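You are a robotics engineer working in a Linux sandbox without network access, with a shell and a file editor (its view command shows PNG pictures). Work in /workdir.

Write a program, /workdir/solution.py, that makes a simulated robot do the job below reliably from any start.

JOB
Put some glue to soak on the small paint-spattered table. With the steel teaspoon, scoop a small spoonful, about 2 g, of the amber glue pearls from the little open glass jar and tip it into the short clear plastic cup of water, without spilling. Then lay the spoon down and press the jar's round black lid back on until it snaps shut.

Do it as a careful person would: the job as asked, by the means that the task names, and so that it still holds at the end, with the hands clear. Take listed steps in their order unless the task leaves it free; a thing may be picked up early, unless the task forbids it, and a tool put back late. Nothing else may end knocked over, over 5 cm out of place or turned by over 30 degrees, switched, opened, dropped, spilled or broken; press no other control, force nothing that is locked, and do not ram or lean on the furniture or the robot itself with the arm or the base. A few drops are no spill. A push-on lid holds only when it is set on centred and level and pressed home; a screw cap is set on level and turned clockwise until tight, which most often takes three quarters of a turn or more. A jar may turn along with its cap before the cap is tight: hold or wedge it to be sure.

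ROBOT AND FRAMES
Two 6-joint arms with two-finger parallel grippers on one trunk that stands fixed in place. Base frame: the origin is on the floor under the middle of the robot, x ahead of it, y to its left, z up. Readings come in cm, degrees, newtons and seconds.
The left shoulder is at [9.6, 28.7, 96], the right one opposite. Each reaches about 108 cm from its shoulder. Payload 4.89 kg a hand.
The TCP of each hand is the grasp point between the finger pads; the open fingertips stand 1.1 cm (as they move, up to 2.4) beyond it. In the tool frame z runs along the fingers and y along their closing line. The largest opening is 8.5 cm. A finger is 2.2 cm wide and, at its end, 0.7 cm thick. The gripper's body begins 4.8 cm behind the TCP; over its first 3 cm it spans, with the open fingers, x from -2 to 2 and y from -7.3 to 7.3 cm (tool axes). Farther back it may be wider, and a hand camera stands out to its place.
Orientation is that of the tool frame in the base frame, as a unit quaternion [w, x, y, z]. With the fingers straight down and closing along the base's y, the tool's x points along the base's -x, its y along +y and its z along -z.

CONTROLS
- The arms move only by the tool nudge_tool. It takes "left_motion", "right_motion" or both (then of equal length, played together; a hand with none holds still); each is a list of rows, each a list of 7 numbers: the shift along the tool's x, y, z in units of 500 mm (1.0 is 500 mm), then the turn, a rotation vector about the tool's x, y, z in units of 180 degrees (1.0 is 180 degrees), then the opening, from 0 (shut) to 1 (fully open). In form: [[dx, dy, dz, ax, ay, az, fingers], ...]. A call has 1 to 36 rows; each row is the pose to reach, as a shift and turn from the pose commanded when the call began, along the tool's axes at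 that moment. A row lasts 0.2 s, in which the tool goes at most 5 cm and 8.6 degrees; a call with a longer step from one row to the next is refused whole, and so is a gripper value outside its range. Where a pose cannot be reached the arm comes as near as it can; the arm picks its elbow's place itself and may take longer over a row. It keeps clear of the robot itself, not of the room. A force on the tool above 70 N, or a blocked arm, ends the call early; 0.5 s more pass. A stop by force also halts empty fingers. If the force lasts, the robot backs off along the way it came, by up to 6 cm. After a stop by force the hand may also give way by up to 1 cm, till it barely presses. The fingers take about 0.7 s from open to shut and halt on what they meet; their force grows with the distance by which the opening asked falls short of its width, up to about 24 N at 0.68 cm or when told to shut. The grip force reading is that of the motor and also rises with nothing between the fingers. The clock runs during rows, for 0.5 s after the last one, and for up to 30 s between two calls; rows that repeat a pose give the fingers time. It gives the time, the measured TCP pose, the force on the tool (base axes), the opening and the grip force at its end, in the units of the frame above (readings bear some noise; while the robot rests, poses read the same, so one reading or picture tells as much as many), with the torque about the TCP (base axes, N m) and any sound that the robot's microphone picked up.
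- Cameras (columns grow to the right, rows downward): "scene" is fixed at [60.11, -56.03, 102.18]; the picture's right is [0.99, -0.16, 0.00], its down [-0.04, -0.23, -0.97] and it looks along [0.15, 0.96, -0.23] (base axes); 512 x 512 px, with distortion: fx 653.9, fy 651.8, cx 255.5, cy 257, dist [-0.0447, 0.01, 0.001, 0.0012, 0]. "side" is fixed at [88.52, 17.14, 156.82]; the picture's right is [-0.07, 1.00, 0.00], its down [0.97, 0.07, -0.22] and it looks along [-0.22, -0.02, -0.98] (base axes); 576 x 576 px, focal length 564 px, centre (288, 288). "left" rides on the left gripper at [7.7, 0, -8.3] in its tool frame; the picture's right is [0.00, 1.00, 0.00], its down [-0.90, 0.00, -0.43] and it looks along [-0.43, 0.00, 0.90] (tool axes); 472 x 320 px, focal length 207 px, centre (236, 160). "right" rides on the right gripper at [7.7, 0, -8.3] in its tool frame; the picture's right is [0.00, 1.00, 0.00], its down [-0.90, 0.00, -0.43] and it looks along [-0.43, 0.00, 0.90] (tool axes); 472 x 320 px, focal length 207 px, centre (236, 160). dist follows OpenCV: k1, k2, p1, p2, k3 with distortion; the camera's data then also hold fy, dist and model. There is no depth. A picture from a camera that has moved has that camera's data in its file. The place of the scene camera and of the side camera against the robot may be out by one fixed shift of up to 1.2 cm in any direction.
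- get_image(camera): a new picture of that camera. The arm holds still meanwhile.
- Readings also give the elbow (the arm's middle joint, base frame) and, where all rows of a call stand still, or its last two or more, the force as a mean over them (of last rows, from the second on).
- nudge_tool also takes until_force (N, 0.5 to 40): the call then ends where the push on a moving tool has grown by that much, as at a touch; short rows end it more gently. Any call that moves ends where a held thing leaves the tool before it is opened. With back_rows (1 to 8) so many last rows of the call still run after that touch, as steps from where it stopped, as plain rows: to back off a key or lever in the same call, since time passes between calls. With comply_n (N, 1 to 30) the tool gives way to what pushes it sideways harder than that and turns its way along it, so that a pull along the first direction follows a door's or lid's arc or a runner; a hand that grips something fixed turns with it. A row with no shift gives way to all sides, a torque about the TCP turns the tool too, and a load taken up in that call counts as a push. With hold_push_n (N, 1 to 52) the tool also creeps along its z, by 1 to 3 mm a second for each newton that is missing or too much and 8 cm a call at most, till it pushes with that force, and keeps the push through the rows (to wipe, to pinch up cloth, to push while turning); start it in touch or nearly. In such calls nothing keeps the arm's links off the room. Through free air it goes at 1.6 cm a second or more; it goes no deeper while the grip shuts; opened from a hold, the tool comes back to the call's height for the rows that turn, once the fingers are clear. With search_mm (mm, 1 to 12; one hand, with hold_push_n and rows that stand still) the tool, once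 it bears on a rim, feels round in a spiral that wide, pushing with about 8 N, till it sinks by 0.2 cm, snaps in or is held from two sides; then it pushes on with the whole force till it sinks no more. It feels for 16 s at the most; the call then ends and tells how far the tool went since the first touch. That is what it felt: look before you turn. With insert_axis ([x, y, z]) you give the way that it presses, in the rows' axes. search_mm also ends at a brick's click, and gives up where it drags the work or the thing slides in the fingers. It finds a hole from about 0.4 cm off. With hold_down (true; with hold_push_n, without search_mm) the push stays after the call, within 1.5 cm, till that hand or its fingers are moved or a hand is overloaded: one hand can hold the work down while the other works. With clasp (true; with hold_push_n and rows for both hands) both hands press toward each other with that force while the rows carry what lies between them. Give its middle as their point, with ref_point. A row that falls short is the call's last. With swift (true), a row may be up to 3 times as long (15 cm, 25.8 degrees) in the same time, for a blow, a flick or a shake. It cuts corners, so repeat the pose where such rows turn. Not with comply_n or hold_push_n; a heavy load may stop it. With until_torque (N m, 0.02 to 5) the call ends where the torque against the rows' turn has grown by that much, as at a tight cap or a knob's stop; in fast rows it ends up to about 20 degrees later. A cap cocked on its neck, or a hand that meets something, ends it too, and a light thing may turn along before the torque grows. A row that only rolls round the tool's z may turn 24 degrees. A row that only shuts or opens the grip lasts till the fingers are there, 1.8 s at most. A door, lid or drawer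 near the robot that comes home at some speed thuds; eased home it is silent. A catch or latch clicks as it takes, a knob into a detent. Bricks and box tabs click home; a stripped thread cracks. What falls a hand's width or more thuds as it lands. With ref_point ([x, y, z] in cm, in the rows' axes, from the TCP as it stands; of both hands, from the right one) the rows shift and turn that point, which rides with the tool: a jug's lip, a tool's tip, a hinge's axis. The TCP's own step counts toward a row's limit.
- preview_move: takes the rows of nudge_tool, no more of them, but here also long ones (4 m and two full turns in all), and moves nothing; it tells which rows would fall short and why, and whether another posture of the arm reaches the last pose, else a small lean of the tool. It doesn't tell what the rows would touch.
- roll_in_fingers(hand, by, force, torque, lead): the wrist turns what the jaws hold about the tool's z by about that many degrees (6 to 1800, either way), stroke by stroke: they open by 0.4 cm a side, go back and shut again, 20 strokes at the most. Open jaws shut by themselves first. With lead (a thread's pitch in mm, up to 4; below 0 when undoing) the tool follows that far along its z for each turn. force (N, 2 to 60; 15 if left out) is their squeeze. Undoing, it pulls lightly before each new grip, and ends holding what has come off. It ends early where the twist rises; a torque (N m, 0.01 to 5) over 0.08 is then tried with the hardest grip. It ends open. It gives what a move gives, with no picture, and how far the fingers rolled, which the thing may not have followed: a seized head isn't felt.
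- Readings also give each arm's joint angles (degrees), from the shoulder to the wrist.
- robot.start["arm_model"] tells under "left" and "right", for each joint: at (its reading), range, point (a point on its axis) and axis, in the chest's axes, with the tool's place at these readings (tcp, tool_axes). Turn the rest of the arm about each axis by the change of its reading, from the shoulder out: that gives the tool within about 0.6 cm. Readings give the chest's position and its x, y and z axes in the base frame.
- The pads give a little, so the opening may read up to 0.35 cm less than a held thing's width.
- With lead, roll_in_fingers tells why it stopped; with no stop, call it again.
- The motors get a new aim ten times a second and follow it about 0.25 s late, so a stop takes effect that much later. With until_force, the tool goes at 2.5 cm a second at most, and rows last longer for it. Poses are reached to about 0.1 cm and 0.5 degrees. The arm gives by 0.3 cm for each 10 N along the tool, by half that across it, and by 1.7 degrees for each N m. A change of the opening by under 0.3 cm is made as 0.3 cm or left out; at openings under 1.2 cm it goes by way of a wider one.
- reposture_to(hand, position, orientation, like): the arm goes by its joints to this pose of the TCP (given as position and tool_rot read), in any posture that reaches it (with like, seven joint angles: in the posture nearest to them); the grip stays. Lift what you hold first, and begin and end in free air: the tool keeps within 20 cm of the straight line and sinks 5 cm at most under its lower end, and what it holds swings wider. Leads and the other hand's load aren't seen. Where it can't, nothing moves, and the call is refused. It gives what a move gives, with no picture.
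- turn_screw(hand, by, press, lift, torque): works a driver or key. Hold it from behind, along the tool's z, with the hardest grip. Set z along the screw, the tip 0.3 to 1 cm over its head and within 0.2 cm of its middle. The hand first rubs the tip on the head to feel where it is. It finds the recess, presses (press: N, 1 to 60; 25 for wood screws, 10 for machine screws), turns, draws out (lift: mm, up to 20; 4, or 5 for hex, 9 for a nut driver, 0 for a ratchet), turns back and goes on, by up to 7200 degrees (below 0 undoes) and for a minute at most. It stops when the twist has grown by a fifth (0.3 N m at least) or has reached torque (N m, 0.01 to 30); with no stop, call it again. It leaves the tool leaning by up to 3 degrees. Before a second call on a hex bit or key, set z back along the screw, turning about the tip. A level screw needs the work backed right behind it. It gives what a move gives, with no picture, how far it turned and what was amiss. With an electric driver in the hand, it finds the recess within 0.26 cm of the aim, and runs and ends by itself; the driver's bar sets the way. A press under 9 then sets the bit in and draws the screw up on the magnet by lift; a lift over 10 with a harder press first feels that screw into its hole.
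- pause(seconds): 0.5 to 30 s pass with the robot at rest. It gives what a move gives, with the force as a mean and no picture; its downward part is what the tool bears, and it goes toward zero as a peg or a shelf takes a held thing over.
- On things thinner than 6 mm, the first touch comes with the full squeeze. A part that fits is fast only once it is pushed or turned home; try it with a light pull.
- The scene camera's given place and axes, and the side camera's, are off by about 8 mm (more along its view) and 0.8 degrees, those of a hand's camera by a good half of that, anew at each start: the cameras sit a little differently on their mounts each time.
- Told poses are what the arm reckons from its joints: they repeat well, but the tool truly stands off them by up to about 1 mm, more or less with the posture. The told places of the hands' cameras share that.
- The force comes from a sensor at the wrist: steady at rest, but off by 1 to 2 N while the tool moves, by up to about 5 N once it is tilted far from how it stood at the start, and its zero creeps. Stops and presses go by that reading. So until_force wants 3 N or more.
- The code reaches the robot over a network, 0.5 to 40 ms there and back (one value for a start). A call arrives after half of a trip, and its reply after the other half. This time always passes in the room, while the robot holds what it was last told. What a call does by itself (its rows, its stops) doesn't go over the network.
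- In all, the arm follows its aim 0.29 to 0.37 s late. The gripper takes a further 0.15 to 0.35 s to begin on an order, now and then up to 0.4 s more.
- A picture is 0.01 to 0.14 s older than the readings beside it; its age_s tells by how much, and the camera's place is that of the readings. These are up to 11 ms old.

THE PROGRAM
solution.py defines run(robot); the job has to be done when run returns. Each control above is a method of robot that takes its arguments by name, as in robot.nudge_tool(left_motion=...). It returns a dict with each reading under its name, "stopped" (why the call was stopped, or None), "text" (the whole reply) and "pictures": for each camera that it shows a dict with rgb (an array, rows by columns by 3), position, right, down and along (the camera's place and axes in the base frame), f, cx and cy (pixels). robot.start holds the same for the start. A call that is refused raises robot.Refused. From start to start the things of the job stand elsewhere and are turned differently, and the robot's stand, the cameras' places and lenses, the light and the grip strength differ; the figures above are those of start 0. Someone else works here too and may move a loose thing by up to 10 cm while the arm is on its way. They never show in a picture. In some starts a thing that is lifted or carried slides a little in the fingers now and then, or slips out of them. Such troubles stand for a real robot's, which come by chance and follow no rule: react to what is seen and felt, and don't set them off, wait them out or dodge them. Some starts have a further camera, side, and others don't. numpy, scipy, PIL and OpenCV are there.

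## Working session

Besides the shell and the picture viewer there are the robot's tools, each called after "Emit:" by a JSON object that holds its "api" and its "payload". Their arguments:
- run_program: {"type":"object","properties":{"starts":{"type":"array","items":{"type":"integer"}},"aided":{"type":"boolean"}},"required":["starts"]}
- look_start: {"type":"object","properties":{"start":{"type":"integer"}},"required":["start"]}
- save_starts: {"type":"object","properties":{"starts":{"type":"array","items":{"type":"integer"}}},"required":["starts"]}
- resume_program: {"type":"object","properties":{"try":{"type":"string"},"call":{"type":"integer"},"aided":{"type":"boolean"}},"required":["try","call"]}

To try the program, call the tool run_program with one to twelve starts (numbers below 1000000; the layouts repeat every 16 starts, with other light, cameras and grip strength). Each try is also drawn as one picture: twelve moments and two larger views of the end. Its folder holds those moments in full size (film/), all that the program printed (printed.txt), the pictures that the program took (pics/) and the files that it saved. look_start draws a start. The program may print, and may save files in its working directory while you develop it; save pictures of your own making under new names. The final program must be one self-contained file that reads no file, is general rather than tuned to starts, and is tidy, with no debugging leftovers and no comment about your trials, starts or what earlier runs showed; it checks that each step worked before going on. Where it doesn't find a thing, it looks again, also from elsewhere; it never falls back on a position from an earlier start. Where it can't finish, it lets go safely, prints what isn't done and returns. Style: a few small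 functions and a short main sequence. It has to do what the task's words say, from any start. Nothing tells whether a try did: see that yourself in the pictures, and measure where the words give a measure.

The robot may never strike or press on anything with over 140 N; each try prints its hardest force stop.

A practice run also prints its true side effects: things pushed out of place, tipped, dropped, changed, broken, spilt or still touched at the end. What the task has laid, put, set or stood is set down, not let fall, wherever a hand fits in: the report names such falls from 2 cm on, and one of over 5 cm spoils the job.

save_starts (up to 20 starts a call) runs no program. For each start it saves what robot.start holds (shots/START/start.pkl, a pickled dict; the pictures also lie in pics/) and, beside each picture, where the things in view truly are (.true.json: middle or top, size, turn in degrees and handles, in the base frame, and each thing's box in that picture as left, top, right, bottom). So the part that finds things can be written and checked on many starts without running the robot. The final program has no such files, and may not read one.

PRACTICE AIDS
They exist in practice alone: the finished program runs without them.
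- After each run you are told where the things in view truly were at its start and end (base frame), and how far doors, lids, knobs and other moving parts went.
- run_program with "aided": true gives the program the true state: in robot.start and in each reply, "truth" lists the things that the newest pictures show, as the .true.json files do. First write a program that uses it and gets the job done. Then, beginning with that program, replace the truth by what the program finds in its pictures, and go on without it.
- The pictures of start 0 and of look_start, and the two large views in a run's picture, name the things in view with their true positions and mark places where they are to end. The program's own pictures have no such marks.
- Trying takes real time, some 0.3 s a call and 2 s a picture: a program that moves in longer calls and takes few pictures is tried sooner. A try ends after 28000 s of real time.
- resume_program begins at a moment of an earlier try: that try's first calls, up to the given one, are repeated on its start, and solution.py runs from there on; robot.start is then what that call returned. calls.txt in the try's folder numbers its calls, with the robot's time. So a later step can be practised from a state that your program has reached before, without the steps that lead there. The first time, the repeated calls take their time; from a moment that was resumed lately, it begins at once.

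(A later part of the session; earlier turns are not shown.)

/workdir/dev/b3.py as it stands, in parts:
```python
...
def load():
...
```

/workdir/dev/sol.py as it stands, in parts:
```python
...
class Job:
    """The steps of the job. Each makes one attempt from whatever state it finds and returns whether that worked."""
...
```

```bash
cd /workdir && sed -n 420,813p dev/sol.py
```

```text
    def sway_look(self):
        """The mean view of three pictures from a little apart, and how much each pixel changes among them."""
        position, rotation, pictures = self.position, self.rotation, []
        for sway in (0.7, -0.7, 0):
            self.go((position + rotation.apply([0, sway, 0]), rotation), pace=SLOW)
            pictures.append(self.picture('held' if sway == 0 else 'sway'))
        frames = np.float32([picture['rgb'] for picture in pictures])
        return View(dict(pictures[-1], rgb=frames.mean(axis=0)), self.fix), frames.std(axis=0).mean(axis=2)


# ---------------------------------------------------------------- the job

class Job:
    """The steps of the job. Each makes one attempt from whatever state it finds and returns whether that worked."""

    def __init__(self, robot):
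        self.arm = Arm(robot, 'left')
        self.table = None     # its height
        self.hub = None       # free air over the table, for large turns
        self.at = {}          # where the things stand, as far as known
        self.heading = {}     # the hand's heading for work at each of them
        self.grip = None      # slide, pitch and yaw of the held spoon
        self.loaded = False   # whether it may have pearls in it
        self.tilt = 45        # the pitch from which on pearls are tipped off it
        self.bed = None       # the pose in which it was first picked up
        self.lid = None       # the hand's position, rotation and view as it gripped the lid

    def above(self, xy, height):
        return np.array([xy[0], xy[1], self.table + height])

    def go_to_hub(self):
        """Ends with the camera toward the shoulder, from where the wrist turns equally far both ways."""
        arm = self.arm
        if self.hub is None:
            return
        if arm.position[2] < self.hub[2] - 1:
            arm.rise(self.hub[2] - arm.position[2])
        facing = np.angle(complex(*SHOULDER - self.hub[:2]), deg=True)
        arm.go((self.hub, arm.rotation), (self.hub, downward(facing)))

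    def survey(self, *names):
        """Look over the table, from a second set of places too if need be, and note where the named things are."""
        pictures = []
        self.go_to_hub()
        for lookouts in (LOOKOUTS, SECOND_LOOKOUTS):
            for *position, heading, pitch in lookouts:
                self.arm.go((np.array(position, float), downward(heading, pitch)))
                pictures.append(self.arm.picture('survey'))
            if self.table is None:
                self.arm.fix, self.table = calibrate(pictures)
                print('fix', np.round(self.arm.fix[:3], 2), np.round(np.degrees(self.arm.fix[3:]), 2), round(self.table, 2))  #DBG
            views = [View(picture, self.arm.fix) for picture in pictures]
            for name in names:
                self.at[name] = (self.spot_spoon(views) if name == 'spoon' else
                                 find_round(views[-len(lookouts):], name, self.table, *WORKSPACE))
            names = [name for name in names if self.at[name] is None]
            if not names:
                return
        raise Unfinished('not found: ' + ', '.join(names))

    def find_things(self):
        self.survey('spoon', 'jar', 'cup', 'lid')
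        self.hub = self.above([np.mean([place[0] for place in self.at.values()]) - 2, self.at['spoon'][1] - 2], 13)
        return True

    def locate(self, name, stations):
        """Look at a round thing from the stations(xy), following it until it is seen where it is expected."""
        for _ in range(5):
            views = [self.arm.look(pose, tag=name) for pose in stations(self.at[name])]
            found = find_round(views, name, self.table, self.at[name], 3)
            if found is None:
                found = find_round(views, name, self.table, self.at[name], 12)
            if found is None:
                self.survey(name)
                continue
            moved, self.at[name] = np.linalg.norm(found - self.at[name]), found
            print('locate', name, np.round(found, 2), 'moved %.2f' % moved)  #DBG
            if moved < 1:
                return found
        raise Unfinished('the %s does not stay in view' % name)

    def aim(self, name, others, footprint, gap, poses):
        """Choose the heading for work at a thing: the poses() in reach, the footprint a gap clear of the other things."""
        def cost(heading):
            points = complex(*self.at[name]) + footprint * np.exp(1j * np.radians(heading))
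            return abs(heading - 180) / 60 - min([gap] + [np.abs(points - complex(*self.at[other])).min() for other in others])

        for self.heading[name] in sorted(range(100, 261, 5), key=cost):
            if self.arm.reaches(*poses()):
                print('aim', name, self.heading[name])  #DBG
                return
        raise Unfinished('the %s is out of reach' % name)

    # ---- spoon

    def spot_spoon(self, views):
        """The spoon's pose on the table, or else in the jar, into which it may have fallen."""
        pose = find_spoon(views, self.table, *WORKSPACE, least=0.5 if len(views) > len(LOOKOUTS) else 0.58)
        if pose is None and self.bed is not None:
            views = [self.arm.look((self.above(self.at['jar'] + [6, side], 14), downward(180)), tag='injar') for side in (-6, 0, 6)]
            pose = find_leaning_spoon(views, self.table, self.at['jar'])
        return pose

    def spoon_poses(self, pose, slide=0.0):
        """Two looking poses over a spoon and the pose to grip it in. The wrist leans away from the back of the table."""
        heading, pitch = pose[3:]
        grip = pose[:3] + turned(heading, pitch).apply(SPOON_GRIP + [slide, 0, 0])
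        upright = downward(heading, pitch - 2 - 7 * np.cos(np.radians(heading)))
        leaning = Rotation.from_euler('y', -20, degrees=True) * downward(heading)
        return [(grip + leaning.apply([0, 0, -back]), leaning) for back in (10, 4.5)] + [(grip, upright)]

    def turn_to_spoon(self, pose):
        """Turn at the hub as near to the spoon's heading as the wrist can. Returns the turn that is left over."""
        self.go_to_hub()
        for offset in np.outer([0, -3, 3, -6, 6, -9, 9, -12, 12], [0, 0, 0, 1, 0]):
            margins = pose + offset + np.outer([-2, 2], [0, 0, 0, 1, 0])
            if all(self.arm.reaches((self.hub, downward(p[3])), *self.spoon_poses(p)) for p in margins):
                self.arm.go((self.hub, downward(pose[3] + offset[3])))
                return offset
        raise Unfinished('the spoon is out of reach')

    def sight_spoon(self, pose, offset):
        """Look at the spoon from near and from nearer. Returns its pose, or None if it is not there."""
        for stage in (0, 1):
            found = refind_spoon(self.arm.look(self.spoon_poses(pose + offset)[stage], tag='spoon'), pose)
            if found is None:
                self.arm.go(self.spoon_poses(pose + offset)[0])
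                return None
            pose = found
        return pose

    def level_spoon(self, pose):
        """Press the end of the handle flat: a spoon that has fallen may lie aslant, and would roll in the fingers."""
        arm, rotation = self.arm, downward(pose[3], -20 * np.cos(np.radians(pose[3])))
        touch = pose[:3] + turned(pose[3]).apply([-5.5, 0, 0]) - rotation.apply([0, 0, 2.4])
        arm.fingers(0)
        arm.go((touch + 2 * UP, rotation), pace=GENTLE)
        arm.feel(touch - 0.5 * UP)
        print('level', np.round(arm.position - touch, 2))  #DBG
        arm.rise(2, SLOW)
        arm.opening = 0.35

    def pinch_spoon(self, pose):
        """Grip the handle with the fingertips just off the table, or just outside the jar's rim."""
        arm = self.arm
        grip, upright = self.spoon_poses(pose, -0.5 if pose[4] else 0)[2]
        arm.go((grip + 1.2 * UP, upright), pace=GENTLE)
        arm.feel(grip - 0.8 * UP)
        print('touch', np.round(arm.position - grip, 2))  #DBG
        if arm.position[2] < grip[2] + 0.4:
            arm.rise(0.15)
            if not arm.grip('spoon', 0, 0.55, 1.2):
                arm.fingers(0.35)
        arm.rise(1.5, SLOW)
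        if not pose[4]:
            arm.go(*self.spoon_poses(pose)[1::-1], pace=GENTLE)

    def take_spoon(self):
        arm = self.arm
        if arm.holding:
            return True
        arm.opening = 0.35
        if 'spoon' not in self.at:
            self.survey('spoon')
        pose = self.at.pop('spoon')
        offset, in_jar = self.turn_to_spoon(pose), pose[4] > 0
        pose = self.sight_spoon(pose, offset)
        if pose is not None and self.bed is not None and not in_jar:
            self.level_spoon(pose + offset)
            pose = self.sight_spoon(pose, offset)
        if pose is None:
            return False
        self.bed = pose + offset if self.bed is None else self.bed
        self.pinch_spoon(pose + offset)
        self.grip, self.loaded = np.zeros(3), in_jar
        self.tip_back()
        self.go_to_hub()
        return arm.holding

    def see_held_spoon(self):
        """Measure how the spoon sits in the fingers. Returns the grams in its bowl, or None if it is not seen there."""
        arm = self.arm
        for _ in range(3):
            if arm.width < 0.36:    # gone, or rolled onto its edge
                break
            view, change = arm.sway_look()
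            grip = find_grip(view, change, arm.position, arm.rotation)
            if grip is not None and arm.width >= 0.36:
                self.grip = grip
                fill = grams_in_bowl(view, spoon_in_hand(arm.position, arm.rotation, grip[None]))  #DBG
                print('fill %.2f' % fill, arm.width); return fill  #DBG
                return grams_in_bowl(view, spoon_in_hand(arm.position, arm.rotation, grip[None]))
            print('no spoon', arm.width)  #DBG
        return None

    def spoon_sits_well(self):
        """Whether the spoon sits in the fingers much as it does when freshly gripped."""
        fresh = 2 + 7 * np.cos(np.radians(self.bed[3]))
        return self.see_held_spoon() is not None and abs(self.grip[0]) < 0.8 and abs(self.grip[1] - fresh) < 10

    def tip_poses(self, name, path):
        """TCP poses that lead the tip of the held spoon along a path over a vessel. The hand never leans backward."""
        path = [(ahead, height, max(pitch, self.grip[1])) for ahead, height, pitch in path]
        heading, from_tip = self.heading[name], SPOON_GRIP + [self.grip[0], 0, 0] - SPOON_TIP
        tool = Rotation.from_euler('YZ', self.grip[1:], degrees=True).inv() * downward(0)
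        return [(self.above(self.at[name], height) + turned(heading).apply([ahead, 0, 0]) + turned(heading, pitch).apply(from_tip),
                 turned(heading, pitch) * tool) for ahead, height, pitch in path]

    def lead_tip(self, name, path, pace=GENTLE):
        if self.arm.holding:
            self.arm.go(*self.tip_poses(name, path), pace=pace)
            if self.arm.fell_short:
                raise Unfinished('the %s is out of reach' % name)

    def scoop(self):
        """One stroke through the pearls; what is too much is tipped back, a little at a time."""
        arm = self.arm
        self.locate('cup', lambda xy: [(self.above(xy + [3, 7], 18), downward(180))])
        self.locate('jar', lambda xy: [(self.above(xy + [4, side], 15), downward(180)) for side in (-7, 7)])
        self.aim('jar', ['cup'], np.arange(-13, 17), 9, lambda: self.tip_poses('jar', [FARTHEST] + DIP + SWEEP))
        self.lead_tip('jar', [CARRY], BRISK)
        if not self.spoon_sits_well():
            return False
        self.loaded, arm.pace = True, GENTLE
        self.lead_tip('jar', [CARRY, CHECK, ENTER] + DIP[:-1])
        self.lead_tip('jar', DIP[-1:] + SWEEP, SLOW)
        for pitch in range(self.tilt, 60):
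            self.lead_tip('jar', [(0.5, 4.5, pitch)], (1.0, 1.5))
            self.lead_tip('jar', [ENTER, CHECK])
            print('pitch', pitch, end=' ')  #DBG
            grams = self.see_held_spoon()
            if grams is None or grams < DOSE + LEEWAY:
                break
            self.lead_tip('jar', [ENTER])
        self.tilt = min(self.tilt, pitch - 2)
        self.lead_tip('jar', [CARRY])
        return grams is not None and abs(grams - DOSE) < LEEWAY

    def pour(self):
        self.aim('cup', [], np.zeros(1), 0, lambda: self.tip_poses('cup', [FARTHEST] + POUR + WITHDRAW))
        self.locate('cup', lambda xy: self.tip_poses('cup', [CARRY]))
        grams = self.see_held_spoon()
        if grams is None or abs(grams - DOSE) > 1.5 * LEEWAY:
            return False
        for _ in range(3):
            self.lead_tip('cup', POUR, (0.7, 3.0))
            self.lead_tip('cup', WITHDRAW)
            if (self.see_held_spoon() or 0) < 0.1:
                self.loaded, self.arm.pace = False, BRISK
                return True
        raise Unfinished('pearls cling to the spoon')

    def tip_back(self):
        """Return to the jar whatever the spoon may hold."""
        if self.loaded:
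            self.lead_tip('jar', TIP_BACK)
            self.loaded, self.arm.pace = False, BRISK

    def spoon_glue(self):
        if self.take_spoon() and self.scoop() and self.pour():
            return True
        self.tip_back()
        if self.arm.holding and not self.spoon_sits_well():
            print('REGRIP')  #DBG
            self.lay_spoon()
        return False

    def lay_spoon(self):
        """Lay the spoon where it was picked up, and look that it lies there."""
        arm = self.arm
        if not self.take_spoon():
            return False
        self.go_to_hub()
        high, low, (rest, upright) = self.spoon_poses(self.bed)
        arm.go((self.hub, downward(self.bed[3])), high)
        self.see_held_spoon()
        arm.go(low, (rest + 2.2 * UP, upright), pace=GENTLE)
        set_down = arm.holding and arm.feel(rest - UP, force=5)
        print('lay', set_down, np.round(arm.position - rest, 2))  #DBG
        arm.fingers(0.35)
        arm.rise(1.5, SLOW)
        slid = np.r_[turned(self.bed[3]).apply([self.grip[0], 0, 0]), 0, 0]
        found = refind_spoon(arm.look(low, high, tag='laid', pace=GENTLE), self.bed - slid)
        self.go_to_hub()
        if found is not None:
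            self.at['spoon'] = found
        return set_down and found is not None

    # ---- lid

    def lid_pose(self, name, height, back=0.0, side=0.0):
        """The hand upright over a thing, or so far back and aside from it."""
        rotation = downward(self.heading[name])
        return self.above(self.at[name], height) - rotation.apply([back, side, 0]), rotation

    def aim_lid(self, name, others, height):
        self.aim(name, others, 1j * np.arange(-7.5, 8), 6.5, lambda: [self.lid_pose(name, h) for h in (12, height)])

    def take_lid(self):
        arm = self.arm
        if arm.holding:
            return True
        arm.opening = 1.0
        if 'lid' not in self.at:
            self.survey('lid')
        self.aim_lid('lid', ['jar', 'cup'], 1)
        self.locate('lid', lambda xy: [self.lid_pose('lid', 11, back=2)])
        self.aim_lid('lid', ['jar', 'cup'], 1)
        arm.go(self.lid_pose('lid', 10))
        middle = self.above(self.at.pop('lid'), 0)
        if arm.feel(middle + 0.3 * UP) and arm.position[2] < self.table + 1.5:
            print('lid touch', np.round(arm.position - middle, 2))  #DBG
            arm.rise(0.6)
            if arm.grip('lid', 0.75, 6.95, 7.5):
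                self.lid = arm.position, arm.rotation, arm.look(tag='heldlid')
            else:
                arm.fingers(1.0)
        arm.rise(self.table + 11.5 - arm.position[2], GENTLE)
        return arm.holding

    def put_lid_back(self):
        arm, (position, rotation, _) = self.arm, self.lid
        print('REGRIP lid')  #DBG
        arm.go((self.above(position, 11.5), rotation))
        arm.feel(position - UP, force=5)
        arm.fingers(1.0)
        arm.rise(10, GENTLE)
        self.at['lid'] = position[:2]

    def set_lid(self):
        """Set the lid on the jar and feel round until it has sunk over the lip. A lid that sits askew is taken anew."""
        arm = self.arm
        if not self.take_lid():
            return False
        gripped, _, view = self.lid
        seat = gripped[2] + LID_SEATED
        self.aim_lid('jar', ['cup'], 5)
        self.locate('jar', lambda xy: [self.lid_pose('jar', 11.5, 7, side) for side in (5, 0, -5)])
        if not has_shifted(view, arm.look(self.lid_pose('jar', 11), tag='heldlid'), gripped) and arm.holding:
            arm.feel(self.lid_pose('jar', 5)[0], force=3, step=0.2)
            print('set', np.round(arm.position - self.above(self.at['jar'], 0), 2), 'gap %.2f' % (arm.position[2] - gripped[2]), arm.width)  #DBG
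            if arm.holding and arm.position[2] > seat:
                arm.press(9, search_mm=3)
                print('set', np.round(arm.position - self.above(self.at['jar'], 0), 2), 'gap %.2f' % (arm.position[2] - gripped[2]), arm.width)  #DBG
            if arm.holding and arm.position[2] < seat:
                self.at['jar'] = arm.position[:2]
                arm.fingers(1.0)
                arm.rise(4, GENTLE)
                return True
            arm.rise(5, SLOW)
        if arm.holding:
            self.put_lid_back()
        return False

    def press_lid(self):
        """Press the middle of the lid with shut fingers, no harder than it takes."""
        arm = self.arm
        arm.fingers(0)
        arm.go(self.lid_pose('jar', 9))
        snapped = arm.feel(self.lid_pose('jar', 6.5)[0]) and any(arm.press(force) for force in (20, 35, 50))
        print('press', snapped, np.round(arm.position[2] - self.table, 2))  #DBG
        arm.rise(6, GENTLE)
        return snapped

    def let_go(self):
        """Put down what the hand still holds."""
        if self.arm.holding == 'spoon':
            self.lay_spoon()
        if self.arm.holding == 'lid':
            self.put_lid_back()


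def run(robot):
    globals()['print'] = functools.partial(builtins.print, file=open('log.txt', 'w'), flush=True)  #DBG
    job = Job(robot)
    steps = [('find the things', job.find_things, 1), ('put the glue to soak', job.spoon_glue, 15),
             ('lay the spoon down', job.lay_spoon, 3), ('set the lid on the jar', job.set_lid, 8),
             ('press the lid shut', job.press_lid, 3)]
    try:
        Arm(robot, 'right').go((PARK, downward(180)))
        while steps:
            _, step, attempts = steps[0]
            if not any(step() for _ in range(attempts)):
                raise Unfinished('no attempt worked')
            steps.pop(0)
            if len(steps) in (4, 0): spots = spots if not steps else [job.at['jar'] + [3, 0], job.at['cup'] + [3, 0]]; job.go_to_hub(); [job.arm.look((job.above(xy, 13), downward(180)), tag='stray') for xy in spots]  #DBG
        for back in (5,): job.arm.look((job.above(job.at['cup'] + [back, 0], 14), downward(180)), (job.above(job.at['cup'] + [back, 0], 11.5), downward(180, 10)), tag='incup')  #DBG
    except (Unfinished, robot.Refused) as problem:
        print('Not done: %s (%s).' % (', '.join(name for name, _, _ in steps), problem))
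    finally:  #DBG
        pickle.dump((job.arm.shots, job.arm.fix, job.table, BOWLS), open('shots.pkl', 'wb'))  #DBG
    for step in (job.tip_back, job.let_go, job.go_to_hub):
        with contextlib.suppress(Unfinished, robot.Refused):
            step()
```

```bash
cd /workdir && ls dev; ls runs/042_start75; cat runs/042_start75/printed.txt; echo ---; cat runs/042_start75/log.txt | cut -c1-200 | head -90
```

```text
D.pkl
b1.py
b2.py
b3.py
b4.py
base.py
bed.py
bed2.py
bed3.py
cal0.py
calall.py
count.py
count2.py
e1.py
e10.py
e11.py
e12.py
e13.py
e14.py
e15.py
e16.py
e17.py
e2.py
e3.py
e4.py
e5.py
e6.py
e7.py
e8.py
e9.py
exp1.py
exp2.py
exp3.py
exp4.py
exp5.py
exp6.py
exp7.py
fill2.py
fills.py
grid.py
held.py
incup.py
lay.py
log.py
meas.py
meas2.py
ov.py
per.py
runs
shots.py
show.py
sol.py
sol_030.py
sol_034.py
sol_v1.py
sol_v2.py
stray.py
t1.py
t10.py
t11.py
t2.py
t3.py
t4.py
t5.py
t6.py
t7.py
t8.py
t9.py
x0.npy
calls.txt
film
film.png
log.txt
pics
printed.txt
shots.pkl
solution.py
---
fix [0.11 0.27 0.07] [ 0.15  0.29 -0.06] 66.11
  spoon [ 94.49  38.53  66.41 347.49   0.  ] score 1.07
(jar 0.26) (cup 0.33) (lid 0.42) spoon look [ 94.48  38.59  66.41 346.46   0.  ] score 1.16
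spoon look [ 94.47  38.59  66.41 346.82   0.  ] score 1.05
touch [-0.06 -0.02  0.04]
grip spoon 0.76
(cup 0.27) locate cup [75.95 12.61] moved 0.02
  SHORT [90.92  6.04 81.59] ['left hand out of reach, approached as far as the arm can: row 6 (row 6: joint 3 at its end (1 is at the shoulder); short by 1.2 cm and 0.0 degrees)']
(jar 0.28) locate jar [89.83  9.63] moved 0.10
aim jar 235
held [-0.2 20.5 -0.2] score 1.65 fill 0.00 0.76
held [-0.2 20.  -0.4] score 1.58 fill 0.00 0.76
REGRIP
held [ 0.  19.8 -0.4] score 1.49 fill 0.00 0.71
lay True [ 0.06 -0.02  0.12]
spoon look [ 94.    38.34  66.41 346.9    0.  ] score 1.16
spoon look [ 94.03  38.45  66.41 345.57   0.  ] score 1.12
spoon look [ 94.06  38.47  66.41 345.2    0.  ] score 1.09
level [ 0.02 -0.01  0.65]
spoon look [ 94.02  38.4   66.41 346.97   0.  ] score 1.20
spoon look [ 94.09  38.53  66.41 345.58   0.  ] score 1.00
touch [0.05 0.03 0.04]
grip spoon 0.76
(cup 0.32) locate cup [75.98 12.64] moved 0.04
  SHORT [90.89  5.94 81.6 ] ['left hand out of reach, approached as far as the arm can: row 6 (row 6: joint 3 at its end (1 is at the shoulder); short by 1.2 cm and 0.0 degrees)']
(jar 0.30) locate jar [89.87  9.59] moved 0.05
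aim jar 235
held [ 0.  17.3 -0.3] score 1.61 fill 0.00 0.71
pitch 45 held [ 0.1 20.2 -0.7] score 1.28 fill 2.14 0.71
aim cup 180
(cup 0.26) locate cup [75.98 12.61] moved 0.03
held [ 0.1 20.6 -0.2] score 2.06 fill 1.66 0.71
held [ 0.2 25.2  0.3] score 2.12 fill 0.00 0.71
held [ 0.3 25.1 -0.2] score 1.57 fill 0.00 0.71
lay True [0.03 0.02 0.12]
spoon look [ 93.69  38.55  66.41 345.03   0.  ] score 1.25
aim lid 205
(lid 0.48) locate lid [92.91 18.83] moved 0.05
aim lid 205
lid touch [0.03 0.02 1.05]
grip lid 7.25
aim jar 180
  SHORT [94.2  13.99 77.53] ['left hand out of reach, approached as far as the arm can: row 2 (row 2: joint 3 at its end (1 is at the shoulder); short by 0.9 cm and 1.0 degrees)']
  SHORT [94.19 13.78 77.58] ['left hand out of reach, approached as far as the arm can: row 1 (row 1: joint 3 at its end (1 is at the shoulder); short by 1.5 cm and 4.0 degrees)']
  SHORT [94.38 14.04 77.58] ['left hand out of reach, approached as far as the arm can: row 1 (row 1: joint 3 at its end (1 is at the shoulder); short by 0.7 cm and 3.0 degrees)']
(jar 0.27) locate jar [89.9   9.59] moved 0.03
lid slide (0, 0) score 0.86 0.86
set [-0.05 -0.02  5.99] gap 4.33 7.25
press True 7.62
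```

View /workdir/runs/042_start75/film.png

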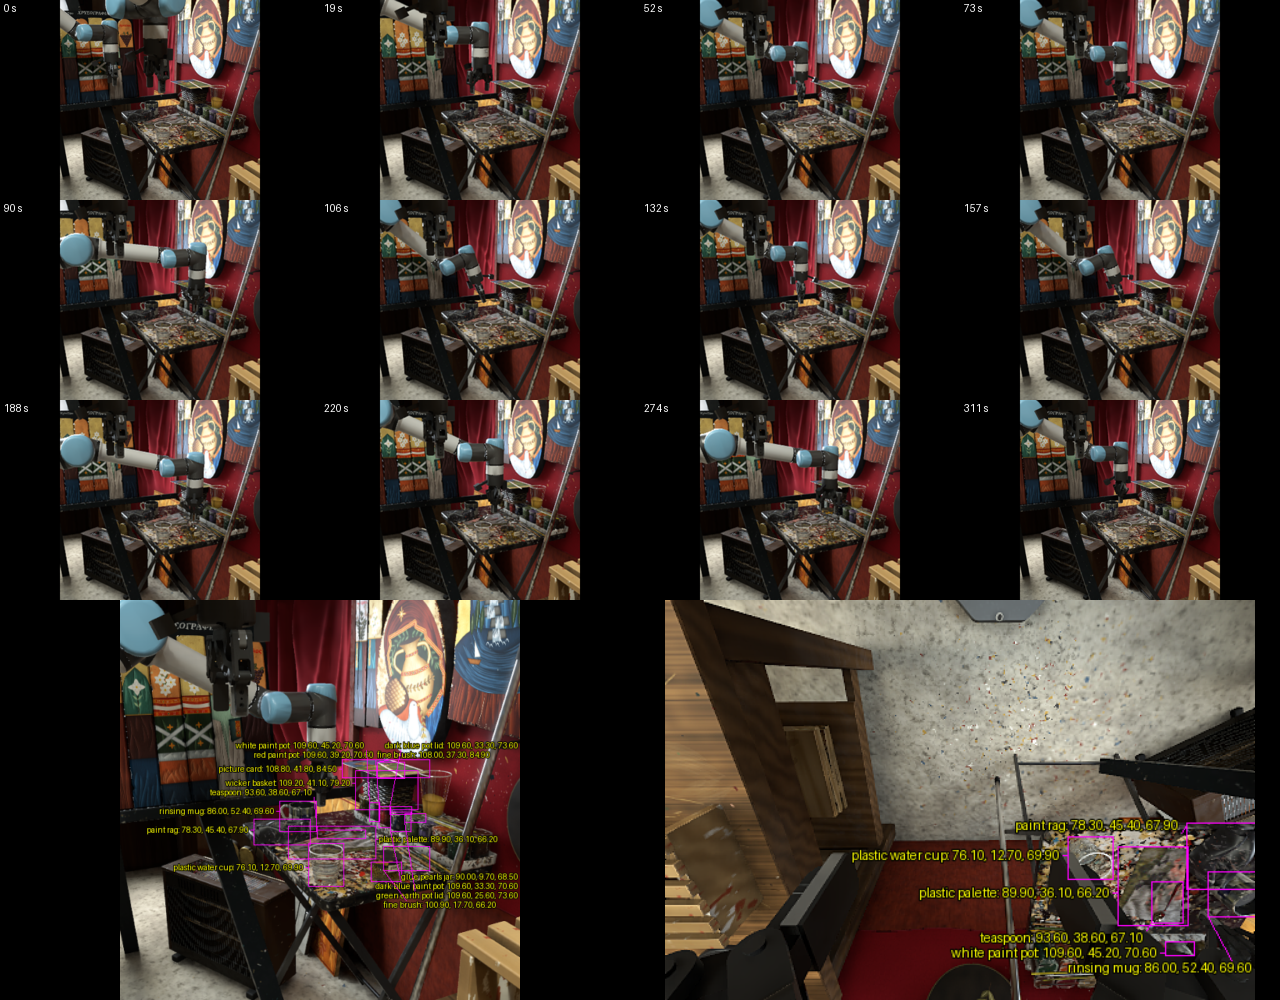

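```bash
cd /workdir && cat dev/incup.py; cat dev/stray.py; cat dev/e17.py; cat dev/log.py
```

```text
import sys,pickle,re; sys.path.insert(0,'dev')
from sol import *
ims=[]
for r in sys.argv[1:]:
    sh,fix,z,bowls=pickle.load(open(r+'/shots.pkl','rb'))
    c=[np.array(m.split(),float) for m in re.findall(r'locate cup \[(.*?)\]',open(r+'/log.txt').read())][-1]
    X,Y=np.meshgrid(np.arange(-3,3,.0125),np.arange(-3,3,.0125),indexing='ij')
    for s in sh:
        if s[0]=='incup':
            v=View(s[1],fix); uv=v.project(np.dstack([X+c[0],Y+c[1],np.full_like(X,z+.5)])).astype(np.float32)
            im=cv2.remap(s[1]['rgb'],uv,None,cv2.INTER_LANCZOS4)[...,::-1].astype(np.float32)
            m=np.median(im.reshape(-1,3),0); ims.append(np.clip((im-m)*3+128,0,255).astype(np.uint8))
while len(ims)%4: ims.append(ims[0]*0)
cv2.imwrite('v.png',np.vstack([np.hstack(ims[i:i+4]) for i in range(0,len(ims),4)]))
import sys,pickle,re; sys.path.insert(0,'dev')
from sol import *
ims=[]
for r in sys.argv[1:]:
    sh,fix,z,_=pickle.load(open(r+'/shots.pkl','rb')); S=[s for s in sh if s[0]=='stray']
    if len(S)<4: continue
    for a,b in ((S[0],S[2]),(S[1],S[3])):
        A,B=[blur(np.log(s[1]['rgb'].astype(np.float32)+30),.8) for s in (a,b)]
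        ga,gb=[cv2.cvtColor(s[1]['rgb'],cv2.COLOR_RGB2GRAY) for s in (a,b)]
        H=np.eye(3,dtype=np.float32)
        try: H=cv2.findTransformECC(ga,gb,H,cv2.MOTION_HOMOGRAPHY,(3,30,1e-4))[1]
        except cv2.error: pass
        B=cv2.warpPerspective(B,H,(472,320),flags=cv2.INTER_CUBIC|cv2.WARP_INVERSE_MAP)
        d=B-A; d-=blur(d,8); im=np.clip(np.abs(d).max(2)*500,0,255).astype(np.uint8)[:240,76:396].copy()
        cv2.putText(im,r[-3:],(3,235),0,.5,255); ims.append(im)
while len(ims)%6: ims.append(ims[0]*0)
cv2.imwrite('v.png',np.vstack([np.hstack(ims[i:i+6]) for i in range(0,len(ims),6)]))

def run(robot):
    arm = Arm(robot, 'left'); arm.opening = 0
    print(arm.position, arm.rotation.as_euler('ZYX', degrees=True))
    r = robot.nudge_tool(**arm.rows(list(arm.path([(arm.position + [6, 0, 3], arm.rotation)], 1.2, 3))))
    print(r['stopped'], [l for l in r['text'].split('\n') if 'left_' not in l and 'right' not in l and 'chest' not in l]); arm.read(r); print(arm.position, arm.rotation.as_euler('ZYX', degrees=True))
    r = robot.nudge_tool(**arm.rows(list(arm.path([(arm.position + [-8, 0, 0], arm.rotation)], 1.2, 3)))); arm.read(r); print(arm.position, arm.rotation.as_euler('ZYX', degrees=True))
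import sys,re,numpy as np
for r in sys.argv[1:]:
    t=open(r+'/log.txt').read(); o=[]
    for l in t.split('\n'):
        m=re.search(r'held \[(.*?)\] score (\S+) fill (\S+)',l); p=re.match(r'pitch (\d+)',l)
        if m:
            g=np.array(m[1].split(),float); flag=''
            if 'last' not in dir() or last is None or abs(g[0]-last[0])>.3 or abs(g[1]-last[1])>3: flag='<%.1f,%.0f>'%(g[0],g[1]); last=g
            if float(m[2])<1.0: flag+='(s%s)'%m[2]
            if p: o.append('%s%s'%(m[3][:3],flag)); lp=p[1]
            elif float(m[3])>.05: o.append('@%s cup=%s%s'%(lp if 'lp' in dir() else '',m[3],flag))
            else: o.append('e'+flag)
        elif re.search('no spoon|SHORT|leaning|REGRIP|SLIP|STOP|Not done',l): o.append('\n     !!'+l+'\n    ')
        elif l.startswith('  spoon'): o.append('S'+l.split()[-1])
        elif 'moved' in l and float(l.split()[-1])>.35: o.append('[%s]'%l[l.index('locate'):])
        elif l.startswith('lay'): o.append('lay%s'%(l.split()[-1].strip(']') if 'True' in l else l))
        elif l.startswith('laid'): o.append('laid'+l.split()[-1])
        elif l.startswith('lid slide'): o.append(l[4:].replace(' score',''))
        elif l.startswith('set'): o.append('gap'+re.search(r'gap (\S+)',l)[1])
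        elif l.startswith('press'): o.append(l)
        elif l.startswith('grip'): o.append('w'+l.split()[-1])
    last=None
    sc={n:min(map(float,re.findall(r'\(%s (\S+)\)'%n,t) or [9])) for n in ('jar','cup','lid')}
    print(r[-3:].strip('t'),' '.join(o),'min',*sc.values())
```

```bash
cd /workdir && ls runs/042_start75/film runs/042_start75/pics | tail -30; python3 - <<'E'
import pickle,cv2,numpy as np
ims=[]
for r in ('75','91'):
    sh,fix,z,b=pickle.load(open('runs/042_start%s/shots.pkl'%r,'rb'))
    S=[s for s in sh if s[0]=='stray']
    ims.append(np.hstack([S[0][1]['rgb'],S[2][1]['rgb']]))
cv2.imwrite('v.png',cv2.resize(np.vstack(ims)[...,::-1],None,fx=1.3,fy=1.3))
E
```

```text
186_left.json
186_left.png
188_left.json
188_left.png
194_left.json
194_left.png
196_left.json
196_left.png
198_left.json
198_left.png
205_left.json
205_left.png
211_left.json
211_left.png
218_left.json
218_left.png
223_left.json
223_left.png
225_left.json
225_left.png
227_left.json
227_left.png
229_left.json
229_left.png
242_left.json
242_left.png
244_left.json
244_left.png
246_left.json
246_left.png
```

View /workdir/v.png

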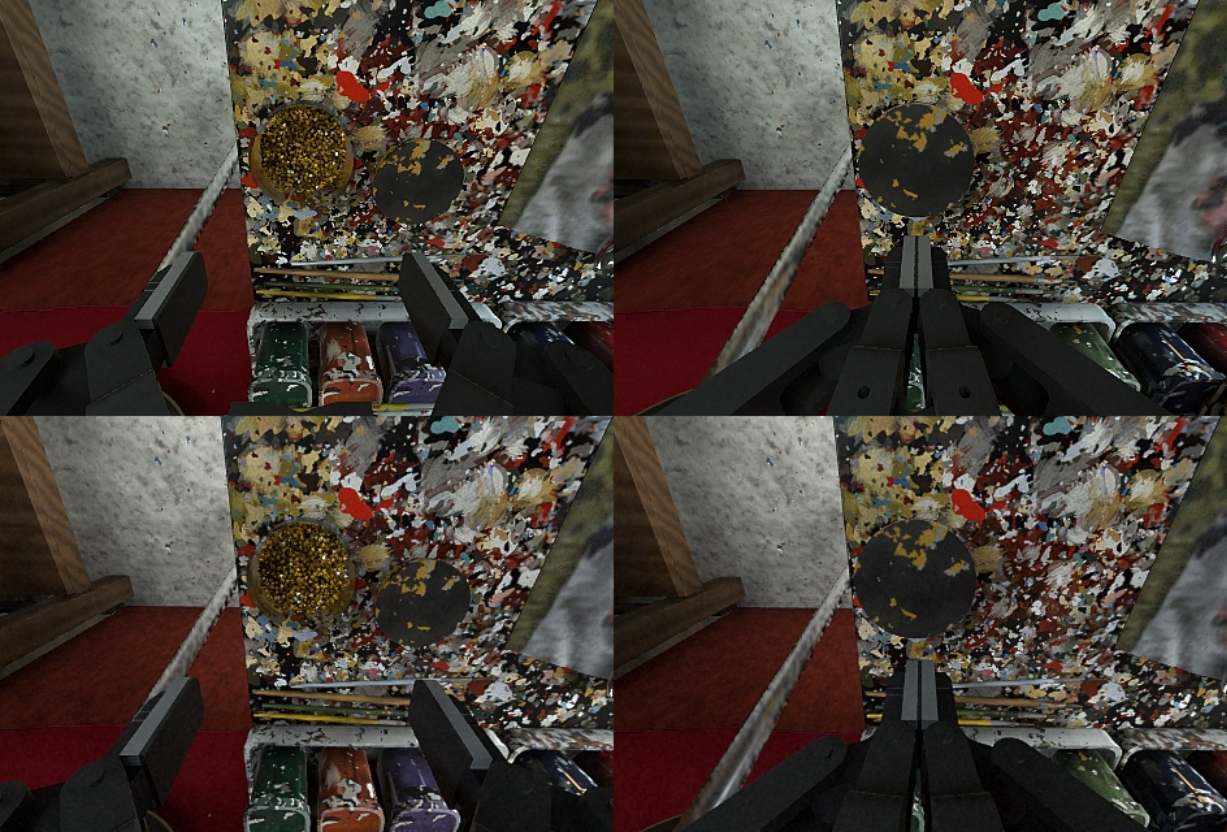

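```bash
cd /workdir && cat > dev/e18.py <<'E'

_find = Job.find_things
def _wrong(self):
    _find(self)
    rng = np.random.default_rng(int(self.table * 1e4) % 1000)
    for name in self.at:
        for _ in range(100):
            a = rng.uniform(0, 2 * np.pi); d = rng.choice([3, 6, 10]) * np.array([np.cos(a), np.sin(a)])
            p = self.at[name][:2] + d
            if 70 < p[0] < 95 and 8 < p[1] < 44: break
        print('MOVED', name, np.round(self.at[name], 1), np.round(d, 1))
        self.at[name] = self.at[name].copy(); self.at[name][:2] += d
    return True
Job.find_things = _wrong
E
cat dev/sol.py dev/e18.py > solution.py
```

```text
(no output)
```

Emit:
{"api": "run_program", "payload": {"starts": [80,81,82,84]}}

```text
start 80: the program ran to its end; ended at 316 s after 199 calls; force stops 0; side effects: none; picture: runs/043_start80/film.png
truly, at the start (base frame, cm): teaspoon middle [87.2, 32.5, 67.1], turned 25.0 degrees; glue pearls jar middle [77.7, 21.0, 68.5], turned -48.0 degrees; plastic water cup middle [78.0, 11.0, 69.9], turned -90.0 degrees; square-headed lily slat middle [60.6, 65.9, 98.2], turned 0.0 degrees; pale lily slat middle [69.1, 65.9, 98.1], turned 0.0 degrees; coppered lily slat middle [52.5, 65.9, 97.9], turned 0.0 degrees; grape slat middle [77.9, 65.9, 98.0], turned 0.0 degrees; paint rag middle [78.3, 45.6, 67.9], its own corners [[70.0, 44.1, 65.7], [83.7, 41.1, 66.4], [86.0, 46.0, 66.4], [73.0, 49.4, 66.1]], 36% lying open; rinsing mug middle [86.0, 52.4, 69.6], turned 135.0 degrees; plastic palette middle [89.3, 37.0, 66.2], turned -90.0 degrees
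truly, at the end (base frame, cm): teaspoon middle [87.3, 32.3, 67.1], turned 27.0 degrees; glue pearls jar middle [77.7, 21.0, 68.5], turned -48.0 degrees; plastic water cup middle [78.0, 11.0, 69.9], turned -90.0 degrees; glue pearls lid middle [77.7, 21.0, 70.8], turned -130.0 degrees; plastic palette middle [89.3, 37.0, 66.2], turned -90.0 degrees; paint rag middle [78.3, 45.6, 67.9], its own corners [[70.0, 44.1, 65.7], [83.7, 41.1, 66.4], [86.0, 46.0, 66.4], [73.0, 49.4, 66.1]], 36% lying open; rinsing mug middle [86.0, 52.4, 69.6], turned 135.0 degrees; fine brush middle [100.9, 17.7, 66.2], turned 94.0 degrees; dark blue pot lid middle [109.6, 33.3, 73.6], turned -92.0 degrees; fine brush middle [102.8, 15.4, 66.4], turned 87.0 degrees; dark blue paint pot middle [109.6, 33.3, 70.6], turned -92.0 degrees; red pot lid middle [109.6, 39.2, 73.6], turned -89.0 degrees; green earth paint pot middle [109.6, 25.6, 70.6], turned -88.0 degrees; picture card middle [108.8, 41.8, 84.5], turned -90.0 degrees; fine brush middle [104.3, 14.9, 66.3], turned 87.0 degrees; wicker basket middle [109.2, 41.1, 79.2], turned -88.0 degrees

start 81: the program ran to its end; ended at 291 s after 195 calls; force stops 0; side effects: none; picture: runs/043_start81/film.png
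truly, at the start (base frame, cm): teaspoon middle [82.7, 31.0, 67.1], turned -176.0 degrees; glue pearls jar middle [75.0, 22.0, 68.5], turned -90.0 degrees; plastic water cup middle [76.4, 12.1, 69.9], turned -113.0 degrees; square-headed lily slat middle [55.6, 65.9, 98.2], turned 0.0 degrees; coppered lily slat middle [47.5, 65.9, 97.9], turned 0.0 degrees; pale lily slat middle [64.1, 65.9, 98.1], turned 0.0 degrees; water lily slat middle [39.5, 65.9, 97.9], turned 0.0 degrees; grape slat middle [72.9, 65.9, 98.0], turned 0.0 degrees; paint rag middle [73.3, 45.6, 67.9], its own corners [[65.0, 44.1, 65.7], [78.7, 41.1, 66.4], [81.0, 46.0, 66.4], [68.0, 49.4, 66.1]], 36% lying open; rinsing mug middle [81.0, 52.4, 69.6], turned 135.0 degrees; silvered olive slat middle [24.0, 65.8, 97.5], turned 0.0 degrees; plastic palette middle [84.3, 37.0, 66.2], turned -90.0 degrees; olive slat middle [16.3, 65.8, 97.5], turned 0.0 degrees
truly, at the end (base frame, cm): teaspoon middle [82.7, 31.0, 67.1], turned -177.0 degrees; glue pearls jar middle [75.0, 21.9, 68.5], turned -90.0 degrees; plastic water cup middle [76.4, 12.1, 69.9], turned -113.0 degrees; glue pearls lid middle [75.0, 21.9, 70.8], turned -125.0 degrees; plastic palette middle [84.4, 37.0, 66.2], turned -90.0 degrees; paint rag middle [73.3, 45.6, 67.9], its own corners [[65.0, 44.0, 65.7], [78.7, 41.1, 66.4], [81.0, 46.0, 66.4], [68.0, 49.4, 66.1]], 36% lying open; fine brush middle [95.9, 17.7, 66.2], turned 94.0 degrees; rinsing mug middle [81.0, 52.4, 69.6], turned 135.0 degrees; fine brush middle [97.8, 15.4, 66.4], turned 87.0 degrees; green earth pot lid middle [104.6, 25.6, 73.6], turned -88.0 degrees; dark blue pot lid middle [104.6, 33.3, 73.6], turned -92.0 degrees; green earth paint pot middle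 [104.6, 25.6, 70.6], turned -88.0 degrees; dark blue paint pot middle [104.6, 33.3, 70.6], turned -92.0 degrees; fine brush middle [99.3, 14.9, 66.3], turned 87.0 degrees; fine brush middle [104.4, 37.6, 84.9], turned 81.0 degrees; violet pot lid middle [104.6, 19.7, 73.6], turned -91.0 degrees

start 82: the program ran to its end; ended at 264 s after 178 calls; force stops 0; side effects: none; picture: runs/043_start82/film.png
truly, at the start (base frame, cm): teaspoon middle [76.3, 35.3, 67.1], turned 160.0 degrees; glue pearls jar middle [67.3, 21.2, 68.5], turned -92.0 degrees; plastic water cup middle [68.0, 11.0, 69.9], turned -90.0 degrees; pale lily slat middle [59.1, 65.9, 98.1], turned 0.0 degrees; grape slat middle [67.9, 65.9, 98.0], turned 0.0 degrees; square-headed lily slat middle [50.6, 65.9, 98.2], turned 0.0 degrees; coppered lily slat middle [42.5, 65.9, 97.9], turned 0.0 degrees; paint rag middle [68.3, 45.6, 67.9], its own corners [[60.0, 44.1, 65.7], [73.7, 41.1, 66.4], [76.0, 46.0, 66.4], [63.0, 49.4, 66.1]], 36% lying open; water lily slat middle [34.5, 65.9, 97.9], turned 0.0 degrees; rinsing mug middle [76.0, 52.4, 69.6], turned 135.0 degrees; laurel slat middle [26.8, 65.8, 97.6], turned 0.0 degrees; plastic palette middle [79.3, 37.0, 66.2], turned -90.0 degrees; picture card middle [98.8, 41.8, 84.5], turned -90.0 degrees; fine brush middle [98.0, 37.3, 84.9], turned 77.0 degrees; silvered olive slat middle [19.0, 65.8, 97.5], turned 0.0 degrees; wicker basket middle [99.2, 41.1, 79.2], turned -88.0 degrees
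truly, at the end (base frame, cm): teaspoon middle [76.3, 35.2, 67.1], turned 160.0 degrees; glue pearls jar middle [67.1, 21.4, 68.5], turned -92.0 degrees; plastic water cup middle [68.0, 11.0, 69.9], turned -90.0 degrees; glue pearls lid middle [67.1, 21.4, 70.8], turned -124.0 degrees; plastic palette middle [79.4, 36.9, 66.2], turned -90.0 degrees; paint rag middle [68.3, 45.6, 67.9], its own corners [[60.0, 44.1, 65.7], [73.7, 41.1, 66.4], [76.0, 46.0, 66.4], [63.0, 49.4, 66.1]], 36% lying open; rinsing mug middle [76.0, 52.4, 69.6], turned 135.0 degrees; fine brush middle [98.0, 37.3, 84.9], turned 77.0 degrees; fine brush middle [90.9, 17.7, 66.2], turned 94.0 degrees; dark blue pot lid middle [99.6, 33.3, 73.6], turned -92.0 degrees; picture card middle [98.8, 41.8, 84.5], turned -90.0 degrees; red pot lid middle [99.6, 39.2, 73.6], turned -89.0 degrees; dark blue paint pot middle [99.6, 33.3, 70.6], turned -92.0 degrees; green earth pot lid middle [99.6, 25.6, 73.6], turned -88.0 degrees; wicker basket middle [99.2, 41.1, 79.2], turned -88.0 degrees; red paint pot middle [99.6, 39.2, 70.6], turned -89.0 degrees

start 84: the program ran to its end; ended at 469 s after 309 calls; force stops 0; side effects: none; picture: runs/043_start84/film.png
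truly, at the start (base frame, cm): teaspoon middle [78.8, 36.0, 67.0], turned 18.0 degrees; glue pearls jar middle [71.7, 22.8, 68.5], turned 72.0 degrees; plastic water cup middle [73.4, 12.7, 69.9], turned -173.0 degrees; pale lily slat middle [64.1, 65.9, 98.1], turned 0.0 degrees; grape slat middle [72.9, 65.9, 98.0], turned 0.0 degrees; square-headed lily slat middle [55.6, 65.9, 98.2], turned 0.0 degrees; coppered lily slat middle [47.5, 65.9, 97.9], turned 0.0 degrees; paint rag middle [73.3, 45.6, 67.9], its own corners [[65.0, 44.1, 65.7], [78.7, 41.1, 66.4], [81.0, 46.0, 66.4], [68.0, 49.4, 66.1]], 36% lying open; rinsing mug middle [81.0, 52.4, 69.6], turned 135.0 degrees; plastic palette middle [84.3, 37.0, 66.2], turned -90.0 degrees; fine brush middle [103.0, 37.3, 84.9], turned 77.0 degrees; picture card middle [103.8, 41.8, 84.5], turned -90.0 degrees; wicker basket middle [104.2, 41.1, 79.2], turned -88.0 degrees; glue pearls lid middle [88.0, 19.0, 66.6], turned -90.0 degrees; raw sienna pot lid middle [104.6, 51.1, 73.6], turned -88.0 degrees
truly, at the end (base frame, cm): teaspoon middle [78.9, 35.9, 67.0], turned 19.0 degrees; glue pearls jar middle [71.6, 22.4, 68.5], turned 72.0 degrees; plastic water cup middle [73.4, 12.7, 69.9], turned -173.0 degrees; glue pearls lid middle [71.6, 22.4, 70.8], turned -120.0 degrees; plastic palette middle [84.4, 36.9, 66.2], turned -90.0 degrees; paint rag middle [73.3, 45.6, 67.9], its own corners [[65.0, 44.0, 65.7], [78.7, 41.1, 66.4], [81.0, 46.0, 66.4], [68.0, 49.4, 66.1]], 36% lying open; rinsing mug middle [81.0, 52.4, 69.6], turned 135.0 degrees; fine brush middle [103.0, 37.3, 84.9], turned 77.0 degrees; fine brush middle [95.9, 17.7, 66.2], turned 94.0 degrees; dark blue pot lid middle [104.6,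 33.3, 73.6], turned -92.0 degrees; picture card middle [103.8, 41.8, 84.5], turned -90.0 degrees; red pot lid middle [104.6, 39.2, 73.6], turned -89.0 degrees; wicker basket middle [104.2, 41.1, 79.2], turned -88.0 degrees; dark blue paint pot middle [104.6, 33.3, 70.6], turned -92.0 degrees; green earth pot lid middle [104.6, 25.6, 73.6], turned -88.0 degrees; red paint pot middle [104.6, 39.2, 70.6], turned -89.0 degrees
```

```bash
cd /workdir && cp dev/sol.py solution.py; python3 dev/log.py runs/043_* | cut -c1-420; grep -h MOVED runs/043_*/log.txt; grep -v "^pitch" runs/043_start84/log.txt | cut -c1-160
```

```text
80 S1.09 S1.15 w0.76 [locate cup [77.94 10.93] moved 2.98] [locate jar [77.61 20.96] moved 5.94] e<-0.0,8> 2.8 2.6 2.6 1.7 @48 cup=1.81 e e lay0.05 [locate lid [92.99 18.91] moved 6.02] w7.26 slide (0, 0) 0.89 0.89 gap4.98 gap4.31 press True 7.57 min 0.02 0.24 0.04
81 S0.97 S0.97 w0.8 [locate cup [76.31 12.08] moved 3.00] [locate jar [74.94 21.95] moved 3.01] e<-0.0,-4> 2.6 2.3 2.4 2.2 @48 cup=2.24 e e lay0.17 [locate lid [87.97 18.97] moved 9.95] w7.25 slide (0, 0) 0.93 0.93 gap4.36 press True 7.66 min 0.32 0.2 0.01
82 S0.93 S0.90 w0.81 [locate cup [68.03 11.03] moved 9.98] [locate jar [67.45 21.22] moved 9.93] e<-0.1,-4> 3.0 2.2 @46 cup=2.25 e e lay0.03 [locate lid [82.91 18.9 ] moved 2.90] w7.25 slide (0, 0) 0.92 0.92 gap5.00 gap4.32 press True 7.56 min 0.0 0.09 0.3
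84 S0.85 S0.87 w0.76 [locate jar [71.81 22.8 ] moved 3.01] e<0.1,9> 2.7 2.6 2.6 2.5 1.2 e e 2.9 2.6 2.6 2.2 @48 cup=1.99 e e lay0.02 w7.26 slide (0, 0) 0.97 0.97 gap5.03 gap4.35 press True 7.55 min 0.44 0.09 0.02
(jar 0.33) (cup 0.34) (lid 0.40) MOVED spoon [87.3 32.4 66.4 25.5  0. ] [-2.4 -9.7]
MOVED jar [77.7 21. ] [-5.4  2.6]
MOVED cup [78. 11.] [-3.  -0.1]
MOVED lid [93.  18.9] [1.2 5.9]
(jar 0.43) (cup 0.38) (lid 0.40) MOVED spoon [ 82.6  30.9  66.2 183.5   0. ] [ 6.  -0.7]
MOVED jar [74.9 22. ] [2.2 2.1]
MOVED cup [76.3 12.1] [-2.9  0.7]
MOVED lid [87.9 19. ] [6.4 7.7]
(jar 0.41) (cup 0.45) (lid 0.34) MOVED spoon [ 76.3  35.3  66.4 159.9   0. ] [-1.8 -2.4]
MOVED jar [67.4 21.2] [6.5 7.6]
MOVED cup [68. 11.] [8.1 5.9]
MOVED lid [82.9 19. ] [-2.5 -1.7]
(jar 0.44) (cup 0.42) (lid 0.37) MOVED spoon [78.9 36.1 66.4 16.9  0. ] [-1.8  2.4]
MOVED jar [71.8 22.8] [2.4 1.8]
MOVED cup [73.5 12.8] [ 9.5 -3.1]
MOVED lid [88.  19.2] [-9.5  3.2]
fix [-0.24 -0.33 -0.28] [-0.12 -0.48  0.67] 66.09
  spoon [78.92 36.15 66.39 16.86  0.  ] score 0.85
(jar 0.44) (cup 0.42) (lid 0.37) MOVED spoon [78.9 36.1 66.4 16.9  0. ] [-1.8  2.4]
MOVED jar [71.8 22.8] [2.4 1.8]
MOVED cup [73.5 12.8] [ 9.5 -3.1]
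MOVED lid [88.  19.2] [-9.5  3.2]
spoon look [76.84 39.96 66.39  8.8   0.  ] score 0.32
  spoon [78.96 36.14 66.39 17.08  0.  ] score 0.87
spoon look [78.89 35.87 66.39 19.32  0.  ] score 0.72
spoon look [78.92 35.91 66.39 19.46  0.  ] score 0.81
touch [-0.03 -0.03 -0.11]
grip spoon 0.76
(cup 0.09) (cup 0.15) (cup 0.41) (cup 0.37) locate cup [73.52 12.75] moved 0.01
(jar 0.51) locate jar [71.81 22.8 ] moved 3.01
(jar 0.49) locate jar [71.8  22.79] moved 0.02
aim jar 180
held [ 0.1  9.  -0.3] score 1.72 fill 0.01 0.76
held [ 0.1  9.  -0. ] score 1.59 fill 0.00 0.76
(cup 0.38) locate cup [73.5  12.73] moved 0.03
(jar 0.49) locate jar [71.79 22.81] moved 0.02
aim jar 180
held [ 0.2  8.7 -0.3] score 1.65 fill 0.00 0.76
aim cup 180
(cup 0.33) locate cup [73.47 12.7 ] moved 0.04
held [ 0.1  9.8 -0.1] score 1.80 fill 1.99 0.76
held [ 0.1  9.9 -0. ] score 1.90 fill 0.00 0.76
held [-0.1 10.3  0.1] score 1.36 fill 0.00 0.76
lay True [0.08 0.02 0.02]
spoon look [79.05 36.05 66.39 23.32  0.  ] score 0.68
aim lid 190
(lid 0.02) (lid 0.07) (lid 0.38) (lid 0.42) locate lid [88.13 19.  ] moved 0.24
aim lid 180
lid touch [-0.01 -0.04  0.97]
grip lid 7.26
aim jar 150
(jar 0.54) locate jar [71.8  22.79] moved 0.02
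lid slide (0, 0) score 0.97 0.97
set [-0.01 -0.01  6.58] gap 5.03 7.26
set [-0.16 -0.38  5.9 ] gap 4.35 7.26
press True 7.55
```

```bash
cd /workdir && grep -H "SLIPPED" runs/*/log.txt runs/*/printed.txt 2>/dev/null | cut -c1-160; ls runs | cut -c1-3 | sort | uniq -c | awk '{printf "%s:%s ",$2,$1}'; echo; grep -l "left the tool" runs/*/calls.txt 2>/dev/null; head -5 runs/042_start75/calls.txt | cut -c1-200
```

```text
runs/024_start43/log.txt:SLIPPED time: 58.0
runs/024_start47/log.txt:SLIPPED time: 56.5
runs/030_start50/log.txt:SLIPPED spoon 0.0 [78.3 34.6 70.4]
runs/030_start50/log.txt:SLIPPED spoon 0.0 [75.4 34.7 77.4]
runs/030_start50/log.txt:SLIPPED spoon 0.24 [70.9 18.  84. ]
runs/030_start51/log.txt:SLIPPED spoon 0.0 [84.9 36.1 70.5]
runs/030_start51/log.txt:SLIPPED lid 6.37 [82.9 18.9 74.7]
runs/034_start67/log.txt:SLIPPED spoon 0.0 [73.6 20.9 79.8]
runs/039_start79/log.txt:SLIPPED spoon 0.0 [85.4 43.4 77.9]
runs/040_start72/log.txt:SLIPPED spoon 0.0 [80.5 32.8 75.2]
runs/040_start72/log.txt:SLIPPED spoon 0.0 [81.1 31.1 70.6]
runs/033_start50/printed.txt:SLIPPED spoon 0.0 [76.8 34.7 73.1]
runs/035_start51/printed.txt:SLIPPED spoon 0.0 [81.6 36.2 77.8]
runs/035_start59/printed.txt:SLIPPED spoon 0.0 [89.7 39.3 76. ]
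runs/036_start59/printed.txt:SLIPPED spoon 0.0 [93.3 39.  70.6]
002:1 003:1 004:1 005:1 006:1 007:1 008:1 009:1 010:8 011:7 012:1 013:1 014:1 015:1 016:1 017:1 018:1 019:1 020:8 021:1 022:1 023:8 024:6 025:1 026:2 027:4 028:3 029:6 030:9 031:1 032:1 033:1 034:10 035:3 036:3 037:2 038:1 039:10 040:4 041:1 042:8 043:4 
1 2.1 s nudge_tool
2 4.1 s nudge_tool
3 4.1 s get_image
4 7.2 s nudge_tool
5 7.2 s get_image
```

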